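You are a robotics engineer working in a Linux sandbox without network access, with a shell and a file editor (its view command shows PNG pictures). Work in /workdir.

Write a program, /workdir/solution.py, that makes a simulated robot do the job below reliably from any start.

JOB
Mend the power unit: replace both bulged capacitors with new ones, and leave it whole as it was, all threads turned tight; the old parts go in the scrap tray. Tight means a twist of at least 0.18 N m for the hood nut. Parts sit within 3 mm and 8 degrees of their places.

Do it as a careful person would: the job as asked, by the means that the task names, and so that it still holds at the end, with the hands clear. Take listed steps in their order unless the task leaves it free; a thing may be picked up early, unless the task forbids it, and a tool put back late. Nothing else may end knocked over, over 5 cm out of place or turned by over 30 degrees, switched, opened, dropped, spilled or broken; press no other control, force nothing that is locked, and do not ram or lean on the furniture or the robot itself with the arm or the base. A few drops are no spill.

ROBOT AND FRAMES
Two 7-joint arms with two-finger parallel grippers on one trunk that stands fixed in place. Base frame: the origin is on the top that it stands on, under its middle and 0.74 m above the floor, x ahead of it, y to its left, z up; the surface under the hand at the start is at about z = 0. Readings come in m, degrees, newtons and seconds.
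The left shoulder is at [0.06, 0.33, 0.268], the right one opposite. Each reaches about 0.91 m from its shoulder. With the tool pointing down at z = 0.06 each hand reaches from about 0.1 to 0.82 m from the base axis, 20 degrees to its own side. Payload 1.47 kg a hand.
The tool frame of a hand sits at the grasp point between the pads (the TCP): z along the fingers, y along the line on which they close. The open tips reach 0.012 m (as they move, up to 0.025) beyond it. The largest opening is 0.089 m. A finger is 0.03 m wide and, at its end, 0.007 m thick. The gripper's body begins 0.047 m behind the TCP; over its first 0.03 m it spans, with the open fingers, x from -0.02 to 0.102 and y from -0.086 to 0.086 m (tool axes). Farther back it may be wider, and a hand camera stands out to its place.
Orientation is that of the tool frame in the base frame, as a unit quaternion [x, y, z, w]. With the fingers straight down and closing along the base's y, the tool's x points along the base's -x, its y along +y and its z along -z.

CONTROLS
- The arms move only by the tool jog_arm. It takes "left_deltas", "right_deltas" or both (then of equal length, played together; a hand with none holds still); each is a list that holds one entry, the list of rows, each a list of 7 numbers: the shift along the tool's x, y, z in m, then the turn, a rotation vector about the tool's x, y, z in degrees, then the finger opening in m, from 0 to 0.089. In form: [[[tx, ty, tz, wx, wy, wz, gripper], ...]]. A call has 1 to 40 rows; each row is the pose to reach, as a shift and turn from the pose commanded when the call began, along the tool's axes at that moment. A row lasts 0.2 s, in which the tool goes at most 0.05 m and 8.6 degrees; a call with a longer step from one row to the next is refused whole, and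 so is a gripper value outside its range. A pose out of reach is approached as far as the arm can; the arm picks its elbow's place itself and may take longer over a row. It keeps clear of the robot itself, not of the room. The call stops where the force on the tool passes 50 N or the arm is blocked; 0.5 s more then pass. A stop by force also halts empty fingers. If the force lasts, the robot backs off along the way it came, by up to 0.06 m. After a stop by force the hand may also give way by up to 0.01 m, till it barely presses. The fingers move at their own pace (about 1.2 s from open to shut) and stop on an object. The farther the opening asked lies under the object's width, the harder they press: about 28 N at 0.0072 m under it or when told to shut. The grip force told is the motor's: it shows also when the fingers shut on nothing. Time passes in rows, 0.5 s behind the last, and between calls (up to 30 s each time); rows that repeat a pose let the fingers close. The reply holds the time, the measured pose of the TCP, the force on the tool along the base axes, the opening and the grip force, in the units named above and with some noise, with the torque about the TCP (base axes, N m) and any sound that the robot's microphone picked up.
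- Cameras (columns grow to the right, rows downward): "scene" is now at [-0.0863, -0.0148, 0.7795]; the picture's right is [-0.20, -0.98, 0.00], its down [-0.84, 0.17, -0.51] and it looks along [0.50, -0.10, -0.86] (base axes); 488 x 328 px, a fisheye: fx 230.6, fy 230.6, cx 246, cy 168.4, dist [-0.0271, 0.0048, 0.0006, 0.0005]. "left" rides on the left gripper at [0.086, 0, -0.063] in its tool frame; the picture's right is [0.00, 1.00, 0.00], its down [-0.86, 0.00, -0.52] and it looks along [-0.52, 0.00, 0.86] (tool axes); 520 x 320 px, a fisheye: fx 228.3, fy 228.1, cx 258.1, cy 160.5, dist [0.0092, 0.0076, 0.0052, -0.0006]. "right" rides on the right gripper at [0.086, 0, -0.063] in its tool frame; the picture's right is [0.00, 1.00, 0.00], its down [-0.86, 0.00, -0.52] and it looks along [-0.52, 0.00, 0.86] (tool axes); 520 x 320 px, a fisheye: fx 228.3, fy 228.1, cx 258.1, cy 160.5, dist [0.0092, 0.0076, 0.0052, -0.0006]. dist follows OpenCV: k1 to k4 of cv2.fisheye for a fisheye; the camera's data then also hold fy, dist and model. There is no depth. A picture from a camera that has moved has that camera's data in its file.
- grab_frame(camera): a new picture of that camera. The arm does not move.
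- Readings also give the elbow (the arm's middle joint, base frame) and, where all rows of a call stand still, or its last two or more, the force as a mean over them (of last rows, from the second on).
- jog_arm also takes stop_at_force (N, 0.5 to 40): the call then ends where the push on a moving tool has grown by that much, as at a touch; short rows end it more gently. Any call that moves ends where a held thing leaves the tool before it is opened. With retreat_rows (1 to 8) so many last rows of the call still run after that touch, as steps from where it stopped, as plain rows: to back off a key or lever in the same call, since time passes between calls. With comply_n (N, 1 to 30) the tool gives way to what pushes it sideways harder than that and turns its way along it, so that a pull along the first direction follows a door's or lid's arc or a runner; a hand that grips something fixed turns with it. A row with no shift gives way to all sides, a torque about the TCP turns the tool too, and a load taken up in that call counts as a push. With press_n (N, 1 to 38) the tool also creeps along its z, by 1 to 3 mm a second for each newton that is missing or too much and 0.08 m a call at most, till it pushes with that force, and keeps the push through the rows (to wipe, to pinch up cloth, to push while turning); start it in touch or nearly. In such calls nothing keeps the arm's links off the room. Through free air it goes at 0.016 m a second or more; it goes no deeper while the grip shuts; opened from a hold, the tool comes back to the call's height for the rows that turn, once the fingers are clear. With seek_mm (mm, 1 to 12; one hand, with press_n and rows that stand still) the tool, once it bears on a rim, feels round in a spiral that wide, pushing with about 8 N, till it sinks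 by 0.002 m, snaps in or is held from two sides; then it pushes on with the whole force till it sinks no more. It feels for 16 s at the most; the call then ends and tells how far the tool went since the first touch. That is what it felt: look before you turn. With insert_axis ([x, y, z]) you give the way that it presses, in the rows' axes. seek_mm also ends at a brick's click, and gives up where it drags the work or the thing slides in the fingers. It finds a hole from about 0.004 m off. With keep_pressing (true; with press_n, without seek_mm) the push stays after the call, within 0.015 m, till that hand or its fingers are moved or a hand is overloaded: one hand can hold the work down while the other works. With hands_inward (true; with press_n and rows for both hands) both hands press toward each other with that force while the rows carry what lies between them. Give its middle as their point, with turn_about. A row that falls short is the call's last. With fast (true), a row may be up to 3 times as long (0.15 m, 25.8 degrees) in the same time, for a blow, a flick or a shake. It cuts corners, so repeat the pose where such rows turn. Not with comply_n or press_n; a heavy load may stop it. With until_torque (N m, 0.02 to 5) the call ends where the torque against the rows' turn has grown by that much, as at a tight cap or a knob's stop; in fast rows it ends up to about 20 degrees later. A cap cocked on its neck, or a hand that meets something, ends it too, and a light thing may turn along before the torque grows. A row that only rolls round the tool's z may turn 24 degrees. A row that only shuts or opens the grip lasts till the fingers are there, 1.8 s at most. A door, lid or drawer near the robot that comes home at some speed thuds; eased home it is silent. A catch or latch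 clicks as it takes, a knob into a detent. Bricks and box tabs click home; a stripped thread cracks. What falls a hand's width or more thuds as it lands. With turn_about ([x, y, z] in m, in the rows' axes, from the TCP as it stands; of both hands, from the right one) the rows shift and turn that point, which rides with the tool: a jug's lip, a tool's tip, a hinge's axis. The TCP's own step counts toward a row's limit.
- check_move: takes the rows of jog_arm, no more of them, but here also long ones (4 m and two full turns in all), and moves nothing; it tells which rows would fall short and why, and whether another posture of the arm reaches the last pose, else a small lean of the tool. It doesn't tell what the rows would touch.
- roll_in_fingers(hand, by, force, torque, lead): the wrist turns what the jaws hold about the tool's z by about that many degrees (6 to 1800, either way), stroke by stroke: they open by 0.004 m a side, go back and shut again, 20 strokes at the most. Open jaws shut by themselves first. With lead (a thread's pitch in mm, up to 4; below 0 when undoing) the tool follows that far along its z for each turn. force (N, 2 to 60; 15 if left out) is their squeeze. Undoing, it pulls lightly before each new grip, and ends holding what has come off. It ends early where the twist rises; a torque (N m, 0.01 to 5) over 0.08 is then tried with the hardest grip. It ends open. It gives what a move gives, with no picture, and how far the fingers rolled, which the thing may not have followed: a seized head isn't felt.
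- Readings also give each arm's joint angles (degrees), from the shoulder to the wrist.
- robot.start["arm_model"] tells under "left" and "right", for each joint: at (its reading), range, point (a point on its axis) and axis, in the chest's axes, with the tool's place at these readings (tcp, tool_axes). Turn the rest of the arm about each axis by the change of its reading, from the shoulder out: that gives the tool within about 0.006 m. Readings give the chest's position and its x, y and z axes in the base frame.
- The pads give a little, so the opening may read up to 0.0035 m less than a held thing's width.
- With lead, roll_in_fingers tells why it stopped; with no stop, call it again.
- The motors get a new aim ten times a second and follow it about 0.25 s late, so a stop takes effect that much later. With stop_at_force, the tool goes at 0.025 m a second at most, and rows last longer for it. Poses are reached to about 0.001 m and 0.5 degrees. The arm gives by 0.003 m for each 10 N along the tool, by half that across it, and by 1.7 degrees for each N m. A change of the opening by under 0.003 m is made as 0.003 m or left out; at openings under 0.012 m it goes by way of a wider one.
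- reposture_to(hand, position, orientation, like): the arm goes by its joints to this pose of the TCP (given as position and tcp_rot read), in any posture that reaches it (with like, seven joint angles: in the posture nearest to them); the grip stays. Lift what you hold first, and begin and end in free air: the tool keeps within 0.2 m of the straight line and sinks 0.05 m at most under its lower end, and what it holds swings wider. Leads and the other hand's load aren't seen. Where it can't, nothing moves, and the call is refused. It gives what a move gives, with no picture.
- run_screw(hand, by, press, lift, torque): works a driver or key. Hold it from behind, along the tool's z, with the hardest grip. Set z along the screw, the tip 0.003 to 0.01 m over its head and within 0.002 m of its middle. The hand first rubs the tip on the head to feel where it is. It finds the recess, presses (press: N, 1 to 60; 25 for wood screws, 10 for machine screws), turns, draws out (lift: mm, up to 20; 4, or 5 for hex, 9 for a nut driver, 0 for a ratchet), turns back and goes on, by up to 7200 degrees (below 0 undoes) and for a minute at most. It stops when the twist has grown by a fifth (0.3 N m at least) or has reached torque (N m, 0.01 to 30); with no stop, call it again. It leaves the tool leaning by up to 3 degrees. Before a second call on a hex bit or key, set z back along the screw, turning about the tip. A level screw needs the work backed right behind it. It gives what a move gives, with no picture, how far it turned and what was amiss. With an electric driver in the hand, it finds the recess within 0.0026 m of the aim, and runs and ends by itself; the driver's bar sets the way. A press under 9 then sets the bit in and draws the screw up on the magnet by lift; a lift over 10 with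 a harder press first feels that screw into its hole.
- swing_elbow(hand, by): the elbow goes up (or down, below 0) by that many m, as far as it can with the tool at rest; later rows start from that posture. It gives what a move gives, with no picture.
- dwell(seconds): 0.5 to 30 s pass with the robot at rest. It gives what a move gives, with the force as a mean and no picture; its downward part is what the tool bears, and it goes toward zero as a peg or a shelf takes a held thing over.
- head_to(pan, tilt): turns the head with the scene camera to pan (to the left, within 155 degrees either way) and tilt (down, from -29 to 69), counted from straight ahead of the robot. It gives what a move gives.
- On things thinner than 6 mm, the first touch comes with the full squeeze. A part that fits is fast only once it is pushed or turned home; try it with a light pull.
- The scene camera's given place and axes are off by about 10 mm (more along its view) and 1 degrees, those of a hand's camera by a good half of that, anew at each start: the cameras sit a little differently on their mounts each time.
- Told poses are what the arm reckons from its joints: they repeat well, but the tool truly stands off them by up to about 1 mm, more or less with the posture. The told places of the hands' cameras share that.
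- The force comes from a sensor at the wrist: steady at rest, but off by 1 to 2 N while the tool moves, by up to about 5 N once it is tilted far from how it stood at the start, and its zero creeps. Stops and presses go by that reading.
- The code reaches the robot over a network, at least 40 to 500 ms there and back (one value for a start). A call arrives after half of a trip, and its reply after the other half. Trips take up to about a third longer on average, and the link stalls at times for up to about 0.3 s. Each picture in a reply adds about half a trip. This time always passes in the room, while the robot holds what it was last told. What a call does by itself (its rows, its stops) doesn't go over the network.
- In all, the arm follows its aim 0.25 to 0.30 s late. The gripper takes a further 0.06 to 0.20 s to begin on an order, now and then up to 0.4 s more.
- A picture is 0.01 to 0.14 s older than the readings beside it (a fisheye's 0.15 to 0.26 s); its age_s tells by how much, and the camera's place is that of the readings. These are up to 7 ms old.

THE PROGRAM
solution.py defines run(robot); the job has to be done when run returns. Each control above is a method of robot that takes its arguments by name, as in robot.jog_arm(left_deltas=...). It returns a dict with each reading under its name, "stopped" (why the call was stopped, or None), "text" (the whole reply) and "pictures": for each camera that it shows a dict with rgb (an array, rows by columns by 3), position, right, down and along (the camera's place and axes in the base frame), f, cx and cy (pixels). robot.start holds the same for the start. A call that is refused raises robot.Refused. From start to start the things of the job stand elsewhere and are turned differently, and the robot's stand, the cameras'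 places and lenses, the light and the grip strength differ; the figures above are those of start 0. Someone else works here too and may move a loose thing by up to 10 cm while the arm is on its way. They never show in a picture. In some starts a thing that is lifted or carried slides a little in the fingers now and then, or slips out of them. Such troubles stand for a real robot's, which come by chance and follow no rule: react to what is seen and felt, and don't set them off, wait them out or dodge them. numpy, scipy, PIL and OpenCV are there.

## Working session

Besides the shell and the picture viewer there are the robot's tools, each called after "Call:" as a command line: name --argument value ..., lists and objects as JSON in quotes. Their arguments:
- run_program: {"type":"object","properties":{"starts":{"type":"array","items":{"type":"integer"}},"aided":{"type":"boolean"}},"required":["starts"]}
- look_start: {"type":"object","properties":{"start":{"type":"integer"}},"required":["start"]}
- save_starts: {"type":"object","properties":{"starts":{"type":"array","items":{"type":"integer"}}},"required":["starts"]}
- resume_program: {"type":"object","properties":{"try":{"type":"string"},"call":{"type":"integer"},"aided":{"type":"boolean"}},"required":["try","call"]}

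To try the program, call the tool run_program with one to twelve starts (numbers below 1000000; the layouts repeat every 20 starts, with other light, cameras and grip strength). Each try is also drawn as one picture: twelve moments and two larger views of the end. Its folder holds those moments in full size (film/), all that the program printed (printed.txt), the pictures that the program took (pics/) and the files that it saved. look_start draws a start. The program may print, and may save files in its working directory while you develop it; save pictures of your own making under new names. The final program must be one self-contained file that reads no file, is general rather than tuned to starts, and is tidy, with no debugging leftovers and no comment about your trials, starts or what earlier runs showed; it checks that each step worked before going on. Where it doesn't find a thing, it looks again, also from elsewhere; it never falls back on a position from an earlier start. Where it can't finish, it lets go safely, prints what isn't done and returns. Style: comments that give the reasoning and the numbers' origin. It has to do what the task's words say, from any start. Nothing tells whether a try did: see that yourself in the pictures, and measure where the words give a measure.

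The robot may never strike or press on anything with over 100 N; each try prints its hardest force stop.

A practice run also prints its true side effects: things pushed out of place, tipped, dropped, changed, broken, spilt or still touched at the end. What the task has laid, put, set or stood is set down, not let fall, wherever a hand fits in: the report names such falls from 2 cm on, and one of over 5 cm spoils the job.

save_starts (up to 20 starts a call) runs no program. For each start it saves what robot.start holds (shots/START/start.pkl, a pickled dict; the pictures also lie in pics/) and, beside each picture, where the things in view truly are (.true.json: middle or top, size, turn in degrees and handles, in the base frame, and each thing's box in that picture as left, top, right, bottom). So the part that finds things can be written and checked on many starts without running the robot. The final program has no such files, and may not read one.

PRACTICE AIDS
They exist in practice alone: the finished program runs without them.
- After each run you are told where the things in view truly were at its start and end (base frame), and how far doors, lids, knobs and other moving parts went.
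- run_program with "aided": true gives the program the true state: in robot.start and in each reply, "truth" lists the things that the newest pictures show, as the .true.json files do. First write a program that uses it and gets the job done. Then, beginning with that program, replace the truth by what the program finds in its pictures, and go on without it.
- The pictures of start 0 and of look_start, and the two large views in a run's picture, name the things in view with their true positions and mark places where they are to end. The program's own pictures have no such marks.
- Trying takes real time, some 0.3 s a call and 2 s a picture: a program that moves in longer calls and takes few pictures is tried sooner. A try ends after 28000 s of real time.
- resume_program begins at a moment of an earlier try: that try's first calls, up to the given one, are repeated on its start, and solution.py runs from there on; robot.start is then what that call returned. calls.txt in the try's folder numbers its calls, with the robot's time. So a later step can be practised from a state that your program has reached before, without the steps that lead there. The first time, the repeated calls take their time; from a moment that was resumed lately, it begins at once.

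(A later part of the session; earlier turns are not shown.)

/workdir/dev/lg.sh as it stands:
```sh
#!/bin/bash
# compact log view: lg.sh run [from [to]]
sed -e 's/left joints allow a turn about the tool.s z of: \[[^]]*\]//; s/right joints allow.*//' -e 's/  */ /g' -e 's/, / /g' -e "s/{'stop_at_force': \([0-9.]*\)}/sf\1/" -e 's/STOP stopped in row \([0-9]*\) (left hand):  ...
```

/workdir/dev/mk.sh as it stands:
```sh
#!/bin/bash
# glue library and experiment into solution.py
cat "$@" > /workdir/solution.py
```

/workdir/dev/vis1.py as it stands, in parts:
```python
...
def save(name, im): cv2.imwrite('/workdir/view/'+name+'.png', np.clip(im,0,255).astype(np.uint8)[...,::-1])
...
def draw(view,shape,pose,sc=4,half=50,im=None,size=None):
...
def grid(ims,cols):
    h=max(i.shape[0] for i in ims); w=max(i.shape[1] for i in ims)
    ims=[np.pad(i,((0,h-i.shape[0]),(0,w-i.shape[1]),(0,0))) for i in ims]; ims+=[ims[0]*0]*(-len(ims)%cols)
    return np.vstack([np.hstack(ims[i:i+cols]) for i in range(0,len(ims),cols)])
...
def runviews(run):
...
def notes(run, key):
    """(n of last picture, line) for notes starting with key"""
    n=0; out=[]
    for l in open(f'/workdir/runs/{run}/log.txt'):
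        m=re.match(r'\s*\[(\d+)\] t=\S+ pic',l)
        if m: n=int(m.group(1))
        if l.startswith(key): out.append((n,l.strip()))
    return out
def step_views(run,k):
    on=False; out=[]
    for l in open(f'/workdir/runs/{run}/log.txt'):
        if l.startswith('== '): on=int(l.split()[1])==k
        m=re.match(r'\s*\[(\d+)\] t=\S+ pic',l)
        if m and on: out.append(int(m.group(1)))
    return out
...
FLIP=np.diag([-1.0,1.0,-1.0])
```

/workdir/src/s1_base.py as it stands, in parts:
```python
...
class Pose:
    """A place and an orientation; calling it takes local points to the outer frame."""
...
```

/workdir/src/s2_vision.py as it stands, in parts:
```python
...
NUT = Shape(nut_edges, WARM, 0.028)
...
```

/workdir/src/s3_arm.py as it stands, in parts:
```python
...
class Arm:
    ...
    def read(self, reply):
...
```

```bash
cd /workdir; W=175 dev/lg.sh 018_start61 | sed -n '/^put back: the left nut does not/,/^== 14/p' | cut -c1-175 | head -48; W=150 dev/lg.sh 018_start61 | sed -n '/^== 15/,/^== 16/p' | grep -v '^\*' | awk 'NR<6 || NR%4==0' | head -16
```

```text
put back: the left nut does not go in
 [105] t=268.4 l11 p=[344.3 342.9 52.3] yaw=89.8 F=[-0.1 -0.4 -0.3] Tz=0.0 w=0.0269 
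 [106] t=270.9 l11 sf4 p=[344.8 342.4 33.9] yaw=89.8 F=[0.4 -0.6 0.6] Tz=0.0 w=0.0269 TOUCH r8
 [107] t=272.4 l1 p=[344.8 342.5 33.8] yaw=89.8 F=[-0.1 -0.3 0.2] Tz=-0.01 w=0.0365 
 [108] t=274.1 l4 p=[344.6 342.8 135.5] yaw=89.8 F=[-0.1 -0.4 0.2] Tz=0.0 w=0.0365 
 [109] t=276.9 l9 p=[378.7 -2.8 219.9] yaw=89.8 F=[-0.1 -0.3 0.2] Tz=0.0 w=0.0365 
 [110] t=278.6 l {'hand': 'left' 'position': [0.37877421009847 -0.0020974354536217737 0.22] 'orientation': [-0.706112824555816 0.7080993426051231 0.0 0.0] 'like': [46.17267051
 [111] t=280.1 l3 p=[398.6 38.3 206.4] yaw=89.8 F=[0.0 -0.3 0.0] Tz=0.01 w=0.0365 
* sight 0.95 [ 0.48 -0.95 0. ] 0.003283
 [113] t=283.7 l10 p=[345.1 389.7 134.8] yaw=89.8 F=[-0.1 -0.3 0.2] Tz=0.0 w=0.0365 
* locate left nut 0.99 [343.93 341.5 22.09] 99.27
 [115] t=286.3 l5 p=[343.5 341.2 76.9] yaw=89.8 F=[-0.2 -0.2 0.2] Tz=0.0 w=0.0397 
* pick left nut 0.98 [343.94 341.62 20.81] 96.17
 [117] t=288.3 l2 p=[344.1 341.7 60.5] yaw=89.8 F=[-0.1 -0.3 0.2] Tz=0.0 w=0.0397 
 [118] t=290.3 l5 sf7 p=[343.7 342.2 35.5] yaw=89.8 F=[0.0 -0.3 0.2] Tz=0.0 w=0.0397 
 [119] t=292.0 l1 p=[343.7 342. 35.8] yaw=89.8 F=[-0.2 -0.3 0.8] Tz=0.0 w=0.0259 
 [120] t=294.2 l10 p=[390.7 175.7 140. ] yaw=89.9 lean=-0.4 F=[0.3 -0.4 0.2] Tz=0.0 w=0.0 STOP stopped in row 8 (left hand): the held thing left the tool; the commanded pose i
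put back: the part slipped out of the fingers
 [121] t=295.7 l1 p=[390.5 175.5 139.8] yaw=89.8 F=[-0.2 -0.3 0.2] Tz=0.01 w=0.0099 
 [122] t=297.8 l6 p=[378.3 -2.6 218.3] yaw=89.8 F=[-0.3 -0.1 0.0] Tz=0.0 w=0.0099 
 [123] t=299.1 l2 p=[379.2 -1.8 220.4] yaw=89.8 F=[-0.3 -0.1 0.0] Tz=0.0 w=0.0099 
 [124] t=300.8 l {'hand': 'left' 'position': [0.37877421009847 -0.0020974354536217737 0.22] 'orientation': [-0.706112824555816 0.7080993426051231 0.0 0.0] 'like': [46.17267051
 [125] t=302.4 l3 p=[399.1 37.5 206.7] yaw=89.8 F=[-0.1 -0.3 0.0] Tz=0.0 w=0.0099 
* sight 0.92 [ 0.01 -0.11 0. ] -0.03863
 [127] t=305.3 l6 p=[390.7 228.2 215.2] yaw=89.8 F=[-0.2 -0.2 0.1] Tz=0.01 w=0.0099 
* locate left nut 0.10 [401.18 177.41 123.75] 92.32
 [129] t=307.2 l2 p=[390.7 205.6 180.2] yaw=89.8 F=[0.0 -0.2 0.2] Tz=0.01 w=0.0099 
 [131] t=310.0 l4 p=[413.7 306.8 135.3] yaw=89.8 F=[-0.1 -0.3 0.2] Tz=0.01 w=0.0099 
* locate left nut 0.99 [413.92 260.71 20.83] -9.14
 [133] t=312.5 l5 p=[414.2 260.4 75.1] yaw=89.8 F=[-0.2 -0.4 0.2] Tz=0.0 w=0.04 
* pick left nut 0.94 [413.82 261.53 17.39] 172.09
 [135] t=314.5 l2 p=[413.4 261.9 56.9] yaw=89.8 F=[-0.1 -0.2 0.1] Tz=0.01 w=0.04 
 [136] t=315.8 l2 p=[414.4 261. 56.8] yaw=89.8 F=[-0.1 -0.2 0.1] Tz=0.0 w=0.04 
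 [137] t=317.8 l5 sf7 p=[414.3 261.6 32.4] yaw=89.8 F=[-0.3 -0.1 0.7] Tz=0.01 w=0.04 
 [138] t=319.5 l1 p=[414.5 261.5 33.3] yaw=89.8 F=[-1.7 0.1 7.2] Tz=0.0 w=0.0259 
 [139] t=322.0 l8 p=[399.5 145. 135.4] yaw=89.8 F=[-0.1 -0.2 -0.3] Tz=0.0 w=0.0259 
 [140] t=323.4 l2 p=[399.6 145. 127.1] yaw=89.8 F=[0.0 -0.3 -0.2] Tz=0.01 w=0.0259 
* held 0.60 [ 0.3 -0.6 15.91] 85.34 was [-0.02 0. 15.91] 82.25 free 0.65 [-0.79 -0.44 16.81] [-1.57 4.28]
* unit 0.61 [-0.28 0.77 -0. ] 0.09746
 [142] t=325.4 l2 p=[399.3 145.4 124. ] yaw=89.8 F=[-0.1 -0.2 -0.3] Tz=0.0 w=0.0259 
 [143] t=326.7 l2 p=[399.3 145.4 124.1] yaw=89.9 F=[-0.1 -0.3 -0.3] Tz=0.0 w=0.0259 
 [144] t=328.0 l2 sf4 p=[399.1 145.3 120.3] yaw=89.9 F=[0.0 -0.2 -0.3] Tz=0.01 w=0.0259 
 [145] t=329.7 l6 sf3.5 p=[399.4 145.7 116.6] yaw=89.9 F=[0.1 0.8 -0.5] Tz=0.0 w=0.0259 TOUCH r4
* sunk [0.65 0.16 4.69] [ 0.1 0.8 -0.5]
 [146] t=331.0 l2 p=[399. 145.6 124.9] yaw=89.8 F=[-0.1 -0.2 -0.4] Tz=0.0 w=0.0259 
 [147] t=332.3 l2 p=[398.9 145.5 126.7] yaw=89.8 F=[-0.1 -0.2 -0.3] Tz=0.0 w=0.0259 
* held 0.60 [ 0.44 -0.56 15.91] 83.39 was [ 0.3 -0.6 15.91] 85.34 free 0.59 [-0.04 -0.45 16.29] [-0.73 1.96]
* unit 0.61 [-0.2 1.37 0. ] 0.05153
== 15 tighten the left nut 409.9
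 [206] t=411.8 l2 p=[378.7 -2.4 219.8] yaw=89.7 F=[-0.2 -0.2 -0.1] Tz=0.0 w=0.04 
 [207] t=413.6 l {'hand': 'left' 'position': [0.37877421009847 -0.0020974354536217737 0.22] 'orientation': [-0.706112824555816 0.7080993426051231 0.0 
 [208] t=415.6 l5 p=[399.2 145.6 134.8] yaw=89.8 F=[0.0 -0.3 0.1] Tz=0.01 w=0.04 
 [210] t=417.5 l2 p=[399.3 145.3 128.7] yaw=89.8 F=[0.0 -0.2 0.0] Tz=0.0 w=0.04 
 [213] t=427.0 l12 {'until_torque': 0.1} p=[400.1 146.2 105.8] yaw=15.9 F=[1.1 3.2 1.6] Tz=0.0 w=0.0275 
 [217] t=443.9 l12 {'until_torque': 0.1} p=[399.9 146. 105.1] yaw=16.3 lean=-0.3 F=[1.6 2.4 0.1] Tz=-0.01 w=0.0275 
 [221] t=461.0 l12 {'until_torque': 0.1} p=[399.9 145.9 105.2] yaw=16.9 F=[0.6 2.9 2.1] Tz=0.0 w=0.0275 
 [225] t=477.3 l12 {'until_torque': 0.1} p=[399.9 145.9 105.6] yaw=16.9 F=[-0.4 3.9 2.4] Tz=0.01 w=0.0272 
 [229] t=494.2 l12 {'until_torque': 0.1} p=[400.7 146.3 105.6] yaw=17.2 F=[0.2 2.8 2.1] Tz=0.0 w=0.0259 
 [233] t=512.1 l12 {'until_torque': 0.1} p=[399.7 146. 105. ] yaw=16.7 F=[0.9 2.7 0.2] Tz=0.01 w=0.0259 
 [237] t=528.9 l12 {'until_torque': 0.1} p=[399.8 145.6 105.5] yaw=17.2 F=[0.4 3.1 2.0] Tz=0.02 w=0.0259 
 [241] t=547.6 l20 {'until_torque': np.float64(0.3)} p=[399.3 145. 105.3] yaw=-112.8 F=[-0.3 -0.3 0.3] Tz=0.0 w=0.0256 
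 [245] t=564.0 l1 p=[399.7 145. 105. ] yaw=-232.6 F=[-0.2 -0.3 0.1] Tz=-0.01 w=0.04 
```

```bash
cd /workdir; W=150 dev/lg.sh 018_start67 | grep -B4 -A14 'slipped' | grep -v "'hand'" | head -22; echo ----; W=190 dev/lg.sh 018_start65 | grep -B12 -A3 'was stopped on its way' | head -20; echo ---; W=150 dev/lg.sh 018_start63 | grep -B3 'slipped' | head -5
```

```text
 [83] t=223.6 l5 sf7 p=[399.6 99.2 94.4] yaw=-269.8 F=[0.0 -0.2 0.1] Tz=0.0 w=0.0316 
 [84] t=225.0 l1 p=[399.6 99.2 94.5] yaw=-269.8 F=[-0.2 -0.5 1.5] Tz=-0.04 w=0.016 
 [85] t=227.6 l6 sf12 p=[399.8 99.1 121.6] yaw=-269.8 F=[0.1 -0.2 -0.3] Tz=0.0 w=0.016 
 [86] t=229.5 l15 p=[396.5 266.3 134.4] yaw=-225.0 F=[-0.4 -0.5 0.0] Tz=0.0 w=0.0 STOP stopped in row 7 (left hand): the held thing left the tool; the
take off: the part slipped out of the fingers
 [87] t=230.7 l1 p=[396.7 266.3 134.4] yaw=-225.0 F=[0.1 -0.1 0.2] Tz=-0.01 w=0.0099 
 [88] t=232.7 l7 p=[393. 462.3 218.2] yaw=-269.6 lean=0.5 F=[-0.1 -0.3 0.3] Tz=0.0 w=0.0099 
 [89] t=233.7 l2 p=[394.1 460.3 220.6] yaw=90.0 F=[0.1 -0.1 0.3] Tz=-0.01 w=0.0099 
 [91] t=235.7 l6 p=[395.2 270.6 204.2] yaw=89.8 F=[0.2 0.0 0.3] Tz=0.0 w=0.0099 
* locate clamp bar 0.05528 [384.82 251.1 113.43] 43.06
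 [93] t=236.9 l2 p=[394.7 298.2 179.7] yaw=89.8 F=[-0.1 -0.4 0.1] Tz=0.0 w=0.0099 
 [95] t=246.3 l4 p=[429.2 210.7 134. ] yaw=89.8 F=[0.1 -0.1 0.1] Tz=0.0 w=0.0099 
 [96] t=247.3 l2 p=[430.2 212.1 134.9] yaw=89.9 F=[0.1 0.0 0.3] Tz=-0.01 w=0.0099 
* locate clamp bar 0.92 [430.27 205.55 32.85] 77.54
 [98] t=250.5 l12 p=[430.3 206.3 92.1] yaw=-192.4 F=[-0.1 -0.3 0.5] Tz=0.0 w=0.032 
* pick clamp bar 0.95 [430.06 204.51 34.69] 77.51
 [100] t=251.7 l2 p=[430.9 205. 78.8] yaw=-192.5 F=[0.1 -0.2 0.1] Tz=0.0 w=0.032 
 [101] t=252.7 l2 p=[429.7 205. 78.6] yaw=-192.5 F=[0.2 -0.2 0.3] Tz=0.0 w=0.032 
 [102] t=254.3 l5 sf7 p=[430.2 205.3 54. ] yaw=-192.5 F=[0.1 -0.2 0.2] Tz=0.0 w=0.032 
----
 [172] t=365.4 l4 p=[214.6 72.3 134.5] yaw=88.5 F=[0.1 0.3 -0.4] Tz=0.0 w=0.0361 
 [173] t=366.8 l4 p=[214.8 60.1 88.2] yaw=88.5 lean=-20.0 F=[0.1 0.2 -0.3] Tz=0.01 w=0.0361 
* pregrasp 0.78 [-0.94 -0.29 -0. ]
 [175] t=367.9 l2 p=[214.5 60.2 67.9] yaw=88.5 lean=-20.0 F=[0.0 0.3 -0.4] Tz=0.01 w=0.0361 
 [176] t=369.7 l6 sf7 p=[214.3 60.3 38.2] yaw=88.5 lean=-20.0 F=[0.1 0.4 -0.3] Tz=0.01 w=0.0361 
 [177] t=370.9 l1 p=[214.2 60.3 38.3] yaw=88.5 lean=-20.0 F=[0.0 0.5 0.1] Tz=0.0 w=0.0243 
 [178] t=372.7 l6 p=[214.6 72.4 135. ] yaw=88.5 F=[0.1 0.2 -0.6] Tz=0.0 w=0.0243 
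 [179] t=374.1 l4 p=[268.4 -27.7 134.7] yaw=89.9 F=[0.2 0.2 -0.4] Tz=0.0 w=0.0243 
* locate holder 0.76 [268.5 -75.2 27.92] -0.28
* lifted 0.90 [-3.99 1.23 20.83] [ 0.94 0. -0.35] was [-5.3 0. 20.88] [ 0.94 -0. -0.34]
 [182] check every row is in reach
 [183] t=379.0 l20 p=[ 254.7 -107.9 95.2] yaw=-210.3 lean=72.2 F=[0.3 0.6 1.4] Tz=-0.07 w=0.0243 STOP stopped in row 20 (left hand): the force on the tool passed its limit at 50 N (the readi
install cap: the hand was stopped on its way
 [184] t=380.1 l26 sf4 p=[ 254.9 -108. 95.3] yaw=-210.3 lean=72.2 F=[0.1 0.2 -0.1] Tz=-0.08 w=0.0243 TOUCH r3stops so far: 1 the hardest at 50 N
 [185] t=381.4 l1 p=[ 254.9 -108. 95.2] yaw=-210.2 lean=72.1 F=[0.3 0.3 -0.4] Tz=-0.08 w=0.0346 stops so far: 1 the hardest at 50 N
 [186] t=382.3 l2 p=[ 253.4 -107.4 134.6] yaw=-210.3 lean=72.1 F=[0.3 0.2 -0.6] Tz=-0.06 w=0.0346 stops so far: 1 the hardest at 50 N
---
 [208] t=389.4 l2 p=[400.4 -1. 127.6] yaw=89.7 lean=-0.4 F=[0.7 -0.3 -0.7] Tz=-0.02 w=0.026 
put back: the right nut does not go in
 [209] t=392.6 l15 p=[447. 393.5 145.2] yaw=89.9 F=[0.3 0.1 0.0] Tz=0.0 w=0.0 STOP stopped in row 13 (left hand): the held thing left the tool; the co
setting down: the part slipped out of the fingers
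```

```bash
cd /workdir; cat > dev/t2.py <<'E'
import re,glob,sys
N=[(0,0),(0,0),(1.3,0),(-1.3,0),(0,1.3),(0,-1.3)]
nums=lambda s:[float(x) for x in re.findall(r'-?\d+\.?\d*(?:e-?\d+)?',s)]
for d in sorted(glob.glob('/workdir/runs/%s_*'%sys.argv[1])):
    step=None; k=0; line=''
    for l in open(d+'/log.txt'):
        if l.startswith('== '):
            if line and step in (9,10): print(d[-3:],step,line)
            step=int(l.split()[1]); k=0; line=''
        if step in (9,10):
            v=nums(l)
            if l.startswith('* drag'): line+=' drag'
            if l.startswith('* aside'): line+=' aside'
            if l.startswith('* stood'): line+=f' stood{v[0]:.0f}/{v[1]*1000:.1f}'; k=0
            if l.startswith('* standing'): line+=' s'
            if l.startswith('* held'): h=f'q{v[0]:.2f}({v[1]:.1f},{v[2]:.1f},{v[4]%360-180:.0f})'
            if l.startswith('* touch'): line+=f' {h} T{v[2]:.1f}'
            if l.startswith('* pushed'): line+=f'>{v[2]:.1f}'
            if l.startswith('* new'): line+=f' new{v[0]:.2f} z{v[8]:.1f}'
            if l[0] not in ' *=': line+=' !'+l[:40].strip()
E
python3 dev/t2.py 018 | cut -c1-260
```

```text
t60 9  s q0.93(1.4,0.8,0) T6.9>6.9 q0.91(1.3,0.8,0) T6.9>6.7 q0.94(1.3,0.8,-0) T6.9>0.0 new0.63 z-0.3
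t60 10  drag stood150/-0.7 s q0.93(0.1,0.9,2) T6.9>6.7 q0.96(-0.0,0.7,1) T6.5>6.5 q0.96(-0.1,0.7,0) T6.4>6.4 q0.94(-0.1,0.7,1) T6.6>6.3 q0.95(-0.3,0.6,-0) T6.4>6.3 q0.95(-0.3,0.6,-0) T6.3>6.3 !install cap: the capacitor does not go i s s q0.94(0.8,1.1,1) T6.8>
t64 9  drag stood150/1.2 s q0.94(2.3,1.0,-9) T8.2>8.1 q0.91(2.3,0.9,-9) T8.2>8.2 q0.91(2.3,0.8,-10) T8.3>8.2 q0.88(2.3,0.8,-10) T8.2>8.1 q0.90(2.5,0.8,-10) T8.0>8.1 q0.88(2.4,0.8,-10) T8.1>1.4 new0.62 z-0.2
t64 10  stood150/1.0 s q0.96(-0.7,1.1,1) T6.7>6.3 q0.88(-2.1,0.9,-1) T6.7>5.7 q0.96(-0.9,0.8,-1) T6.1>5.9 q0.92(-1.9,0.7,-2) T5.5>-1.4 new0.59 z-1.3
t65 9  aside !install cap: the hand was stopped on its drag s q0.96(1.3,1.4,1) T6.8>-0.3 new0.62 z-0.2
t65 10  stood150/-1.3 s q0.88(1.0,1.6,3) T6.9>6.8 q0.91(1.0,1.5,2) T6.9>6.8 q0.89(0.9,1.3,1) T6.6>6.6 q0.87(0.9,1.4,2) T6.9>6.8 q0.87(0.9,1.4,1) T6.5>6.4 q0.89(1.0,1.4,2) T7.6>0.0 new0.77 z-1.0
t66 9  drag drag stood150/-0.5 s q0.94(1.0,-0.2,-4) T8.2>0.3 new0.64 z-0.7
t66 10  drag aside stood150/0.6 s q0.97(0.2,-0.1,1) T7.1>0.0 new0.75 z-0.3
t67 9  stood150/-0.1 s q0.89(-0.9,-0.1,1) T7.5>-0.1 new0.53 z-0.9
t67 10  stood150/0.0 s s s s q0.82(-2.2,-0.4,-1) T7.7>-0.0 new0.67 z-1.3
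t72 9  s q0.95(0.9,0.8,1) T7.2>7.0 q0.81(-0.3,0.6,-0) T7.3>-0.1 new0.60 z-0.1
t72 10  aside stood150/-1.0 s q0.91(-0.2,0.8,0) T7.2>7.1 q0.90(-0.4,0.7,-0) T7.1>7.0 q0.92(-0.4,0.7,-0) T7.6>-0.1 new0.74 z-1.3
t75 9  drag drag stood150/1.1 s q0.95(0.5,-0.4,1) T7.6>-0.2 new0.66 z-0.4
t75 10  stood150/1.4 s q0.96(1.4,-0.4,-1) T7.5>-0.4 new0.72 z-0.2
t76 9  stood150/-0.5 s q0.79(0.7,-0.5,-5) T8.0>0.2 new0.52 z-1.1
t76 10  stood150/-0.7 s q0.92(-1.8,-0.7,-1) T7.1>-0.5 new0.62 z-0.8
t78 9  stood150/0.3 s q0.98(-0.3,0.6,2) T6.9>6.5 q0.97(-1.0,0.2,-1) T6.7>-0.9 new0.57 z-1.1
t78 10  aside stood150/-0.6 s q0.96(0.0,0.5,1) T7.9>-0.4 new0.69 z-1.3
```

```bash
cd /workdir; cat > dev/t1.py <<'E'
exec(open('/workdir/dev/vis1.py').read())
ims=[]
for s,st in ((76,14),(67,13),(63,14),(62,13),(72,13),(75,13),(66,13),(78,13)):
    run=f'018_start{s}'; V=runviews(run); sv=step_views(run,st)
    n,l=[x for x in notes(run,'* held') if x[0] in sv][0]
    x=[float(t) for t in re.findall(r'-?\d+\.?\d*(?:e-?\d+)?',l)]
    v=V[n]; p=v.tool@Pose(np.array([x[5],x[2],x[3]])/1000,FLIP)
    ims.append(draw(v,NUT,p,half=40,size=300)); print(s,x[:8],[(t['centre'],t['tilt']) for t in v.truth if t['name']=='hood nut' and t['centre'][2]>0.095],v.tool.p*1000)
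save('a',grid(ims,4))
E
python3 dev/t1.py
```

```text
76 [0.7, -2.4, -0.64, 14.37, -2.99, -0.19, 0.0, 14.38] [([0.4, 0.102, 0.105], 1)] [400.86  99.71 125.25]
67 [0.88, -1.85, -0.31, 15.12, 9.65, -0.2, 0.0, 15.12] [([0.399, 0.197, 0.106], 1)] [398.8  195.99 126.39]
63 [0.67, -1.25, -0.48, 14.32, 4.78, 0.22, 0.0, 14.32] [([0.401, 0.001, 0.104], 0)] [401.37  -0.21 124.93]
62 [0.82, 1.6, 0.87, 13.99, 3.2, -0.04, 0.0, 13.99] [([0.398, 0.198, 0.104], 1)] [398.88 199.85 125.04]
72 [0.82, 0.5, 0.53, 14.6, 17.44, -0.22, 0.0, 14.6] [([0.35, 0.248, 0.104], 1)] [350.48 249.71 125.68]
75 [0.84, 0.4, -0.27, 14.28, -59.01, -0.08, 0.0, 14.28] [([0.397, 0.198, 0.104], 0)] [395.81 198.75 125.36]
66 [0.85, 1.12, -0.13, 14.24, 6.07, -0.05, 0.0, 14.23] [([0.345, 0.298, 0.106], 0)] [344.14 299.18 126.06]
78 [0.85, 0.29, 0.07, 14.93, -14.51, -0.01, 0.0, 14.93] [([0.349, 0.148, 0.105], 1)] [350.29 148.53 126.21]
```

View /workdir/view/a.png

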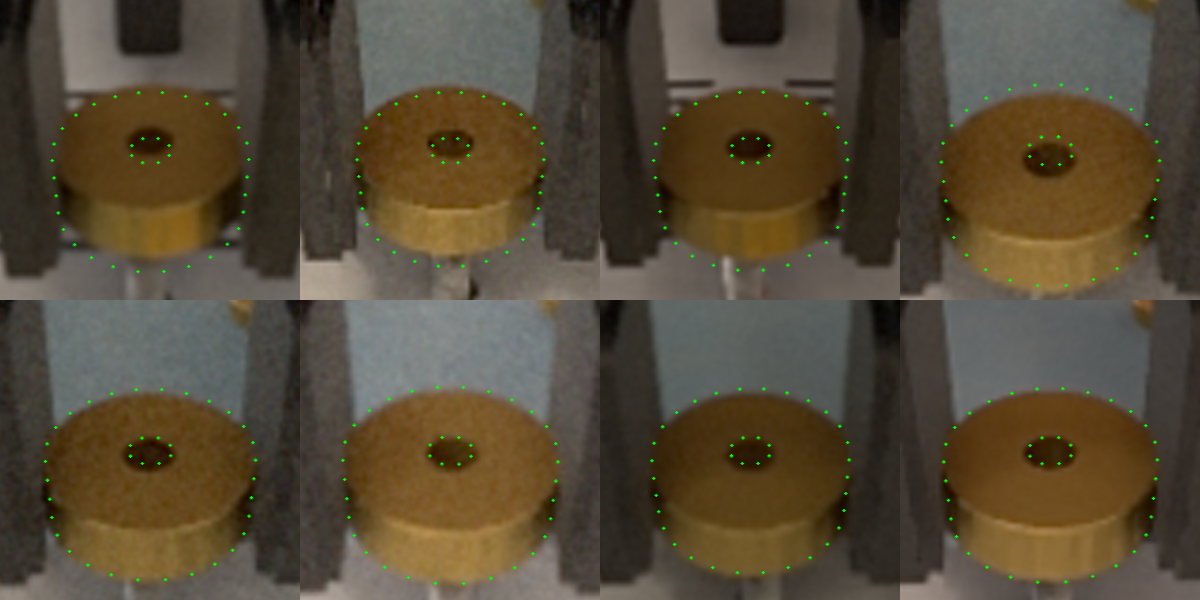

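```bash
cd /workdir; ls; wc -l src/*; cat mk.sh; cat src/s1_base.py
```

```text
dev
mk.sh
pics
runs
shots
solution.py
src
src_bak1
start0
view
    1 src/d_all.py
    1 src/d_open.py
    9 src/d_spare.py
   30 src/d_x.py
   79 src/hooks.py
   96 src/s1_base.py
  404 src/s2_vision.py
  162 src/s3_arm.py
   83 src/s4_hand.py
  859 src/s5_job.py
 1724 total
#!/bin/bash
# usage: mk.sh driver.py [run step]
cd /workdir/src
cat s1_base.py s2_vision.py s3_arm.py s4_hand.py s5_job.py hooks.py "$1" > ../solution.py
if [ -n "$2" ]; then
  L=$(grep "^{'step': $3," ../runs/$2/states.txt | tail -1); echo "STATE = $L" >> ../solution.py; echo "$L" | cut -c1-30
fi
python3 -c "import ast;ast.parse(open('/workdir/solution.py').read())"
"""Mend the power unit: swap its two bulged capacitors for the spares and close it again.

The left hand does the work and its camera does the seeing.  Lengths are in m, angles in
degrees, forces in N.  Sizes of parts were measured in rectified pictures and by touch.
"""
from collections import namedtuple

import cv2
import numpy as np
from scipy.optimize import least_squares
from scipy.spatial.transform import Rotation

# ---------------------------------------------------------------------------- the parts

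MAT_Z = 0.008                    # top of the job board; the table round it is at 0
BASE_Z = 0.025                   # rim of the unit's base
BOARD_Z = 0.026                  # circuit board, on which the capacitors and the hood stand
BAR_Z = 0.075                    # top of the clamp bar in its place
HOOD_Z = 0.077                   # top of the hood in its place
STUD_Z = 0.092                   # tips of the two studs
HOLDER_Z = 0.024                 # top of the wooden holder for spares
TRAY_Z, TRAY_FLOOR_Z = 0.032, 0.012
STUDS = (0.098, -0.098)          # along the unit from its middle, like the sockets
SOCKETS = (-0.066, -0.022, 0.022, 0.066)
HOLES = (-0.035, 0.035)          # along the holder from its middle
CAP_R, CAP_H, PIN_H = 0.0125, 0.040, 0.007
STRIPE = 27.5                    # the pale polarity stripe spans this angle to either side
NUT_R, NUT_H, PITCH = 0.013, 0.013, 0.001
BAR_H, HOOD_H = 0.008, 0.051
REACH_OF_TIPS = 0.025            # of the fingers beyond the grasp point, at the openings used here


def finger_thickness(up):
    """Of a finger with its links, that far up from its tip."""
    return np.interp(up, [0, 0.015, 0.035, 0.045, 0.06], [0.007, 0.010, 0.012, 0.025, 0.040])


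# ---------------------------------------------------------------------------- geometry

def turn(axis, degrees):
    return Rotation.from_euler(axis, degrees, degrees=True).as_matrix()


def wrap(degrees, period=360):
    return (degrees + period / 2) % period - period / 2


def heading(vector):
    return np.degrees(np.arctan2(vector[1], vector[0]))


def apart(a, b):
    """Distance on the level."""
    return np.hypot(a[0] - b[0], a[1] - b[1])


def at_height(point, z):
    return np.array([point[0], point[1], z])


class Pose:
    """A place and an orientation; calling it takes local points to the outer frame."""

    def __init__(self, p=(0, 0, 0), R=np.eye(3)):
        self.p, self.R = np.array(p, float), R

    def __call__(self, points):
        return self.p + np.asarray(points, float) @ self.R.T

    def __matmul__(self, other):
        return Pose(self(other.p), self.R @ other.R)

    def local(self, points):
        return (np.asarray(points, float) - self.p) @ self.R

    def inverse(self):
        return Pose(-self.p @ self.R, self.R.T)

    def nudged(self, step):
        """Shifted by step[:3] in the outer frame, turned by step[3:] about its own axes."""
        return Pose(self.p + step[:3], self.R @ Rotation.from_rotvec(step[3:], degrees=True).as_matrix())

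    @property
    def yaw(self):
        return heading(self.R[:, 0])


def level(point, z, yaw):
    return Pose(at_height(point, z), turn('z', yaw))



def turned_to(pose, yaw):
    """Turned about its own z, which is taken to be near upright."""
    return pose @ Pose(R=turn('z', yaw - pose.yaw))
```

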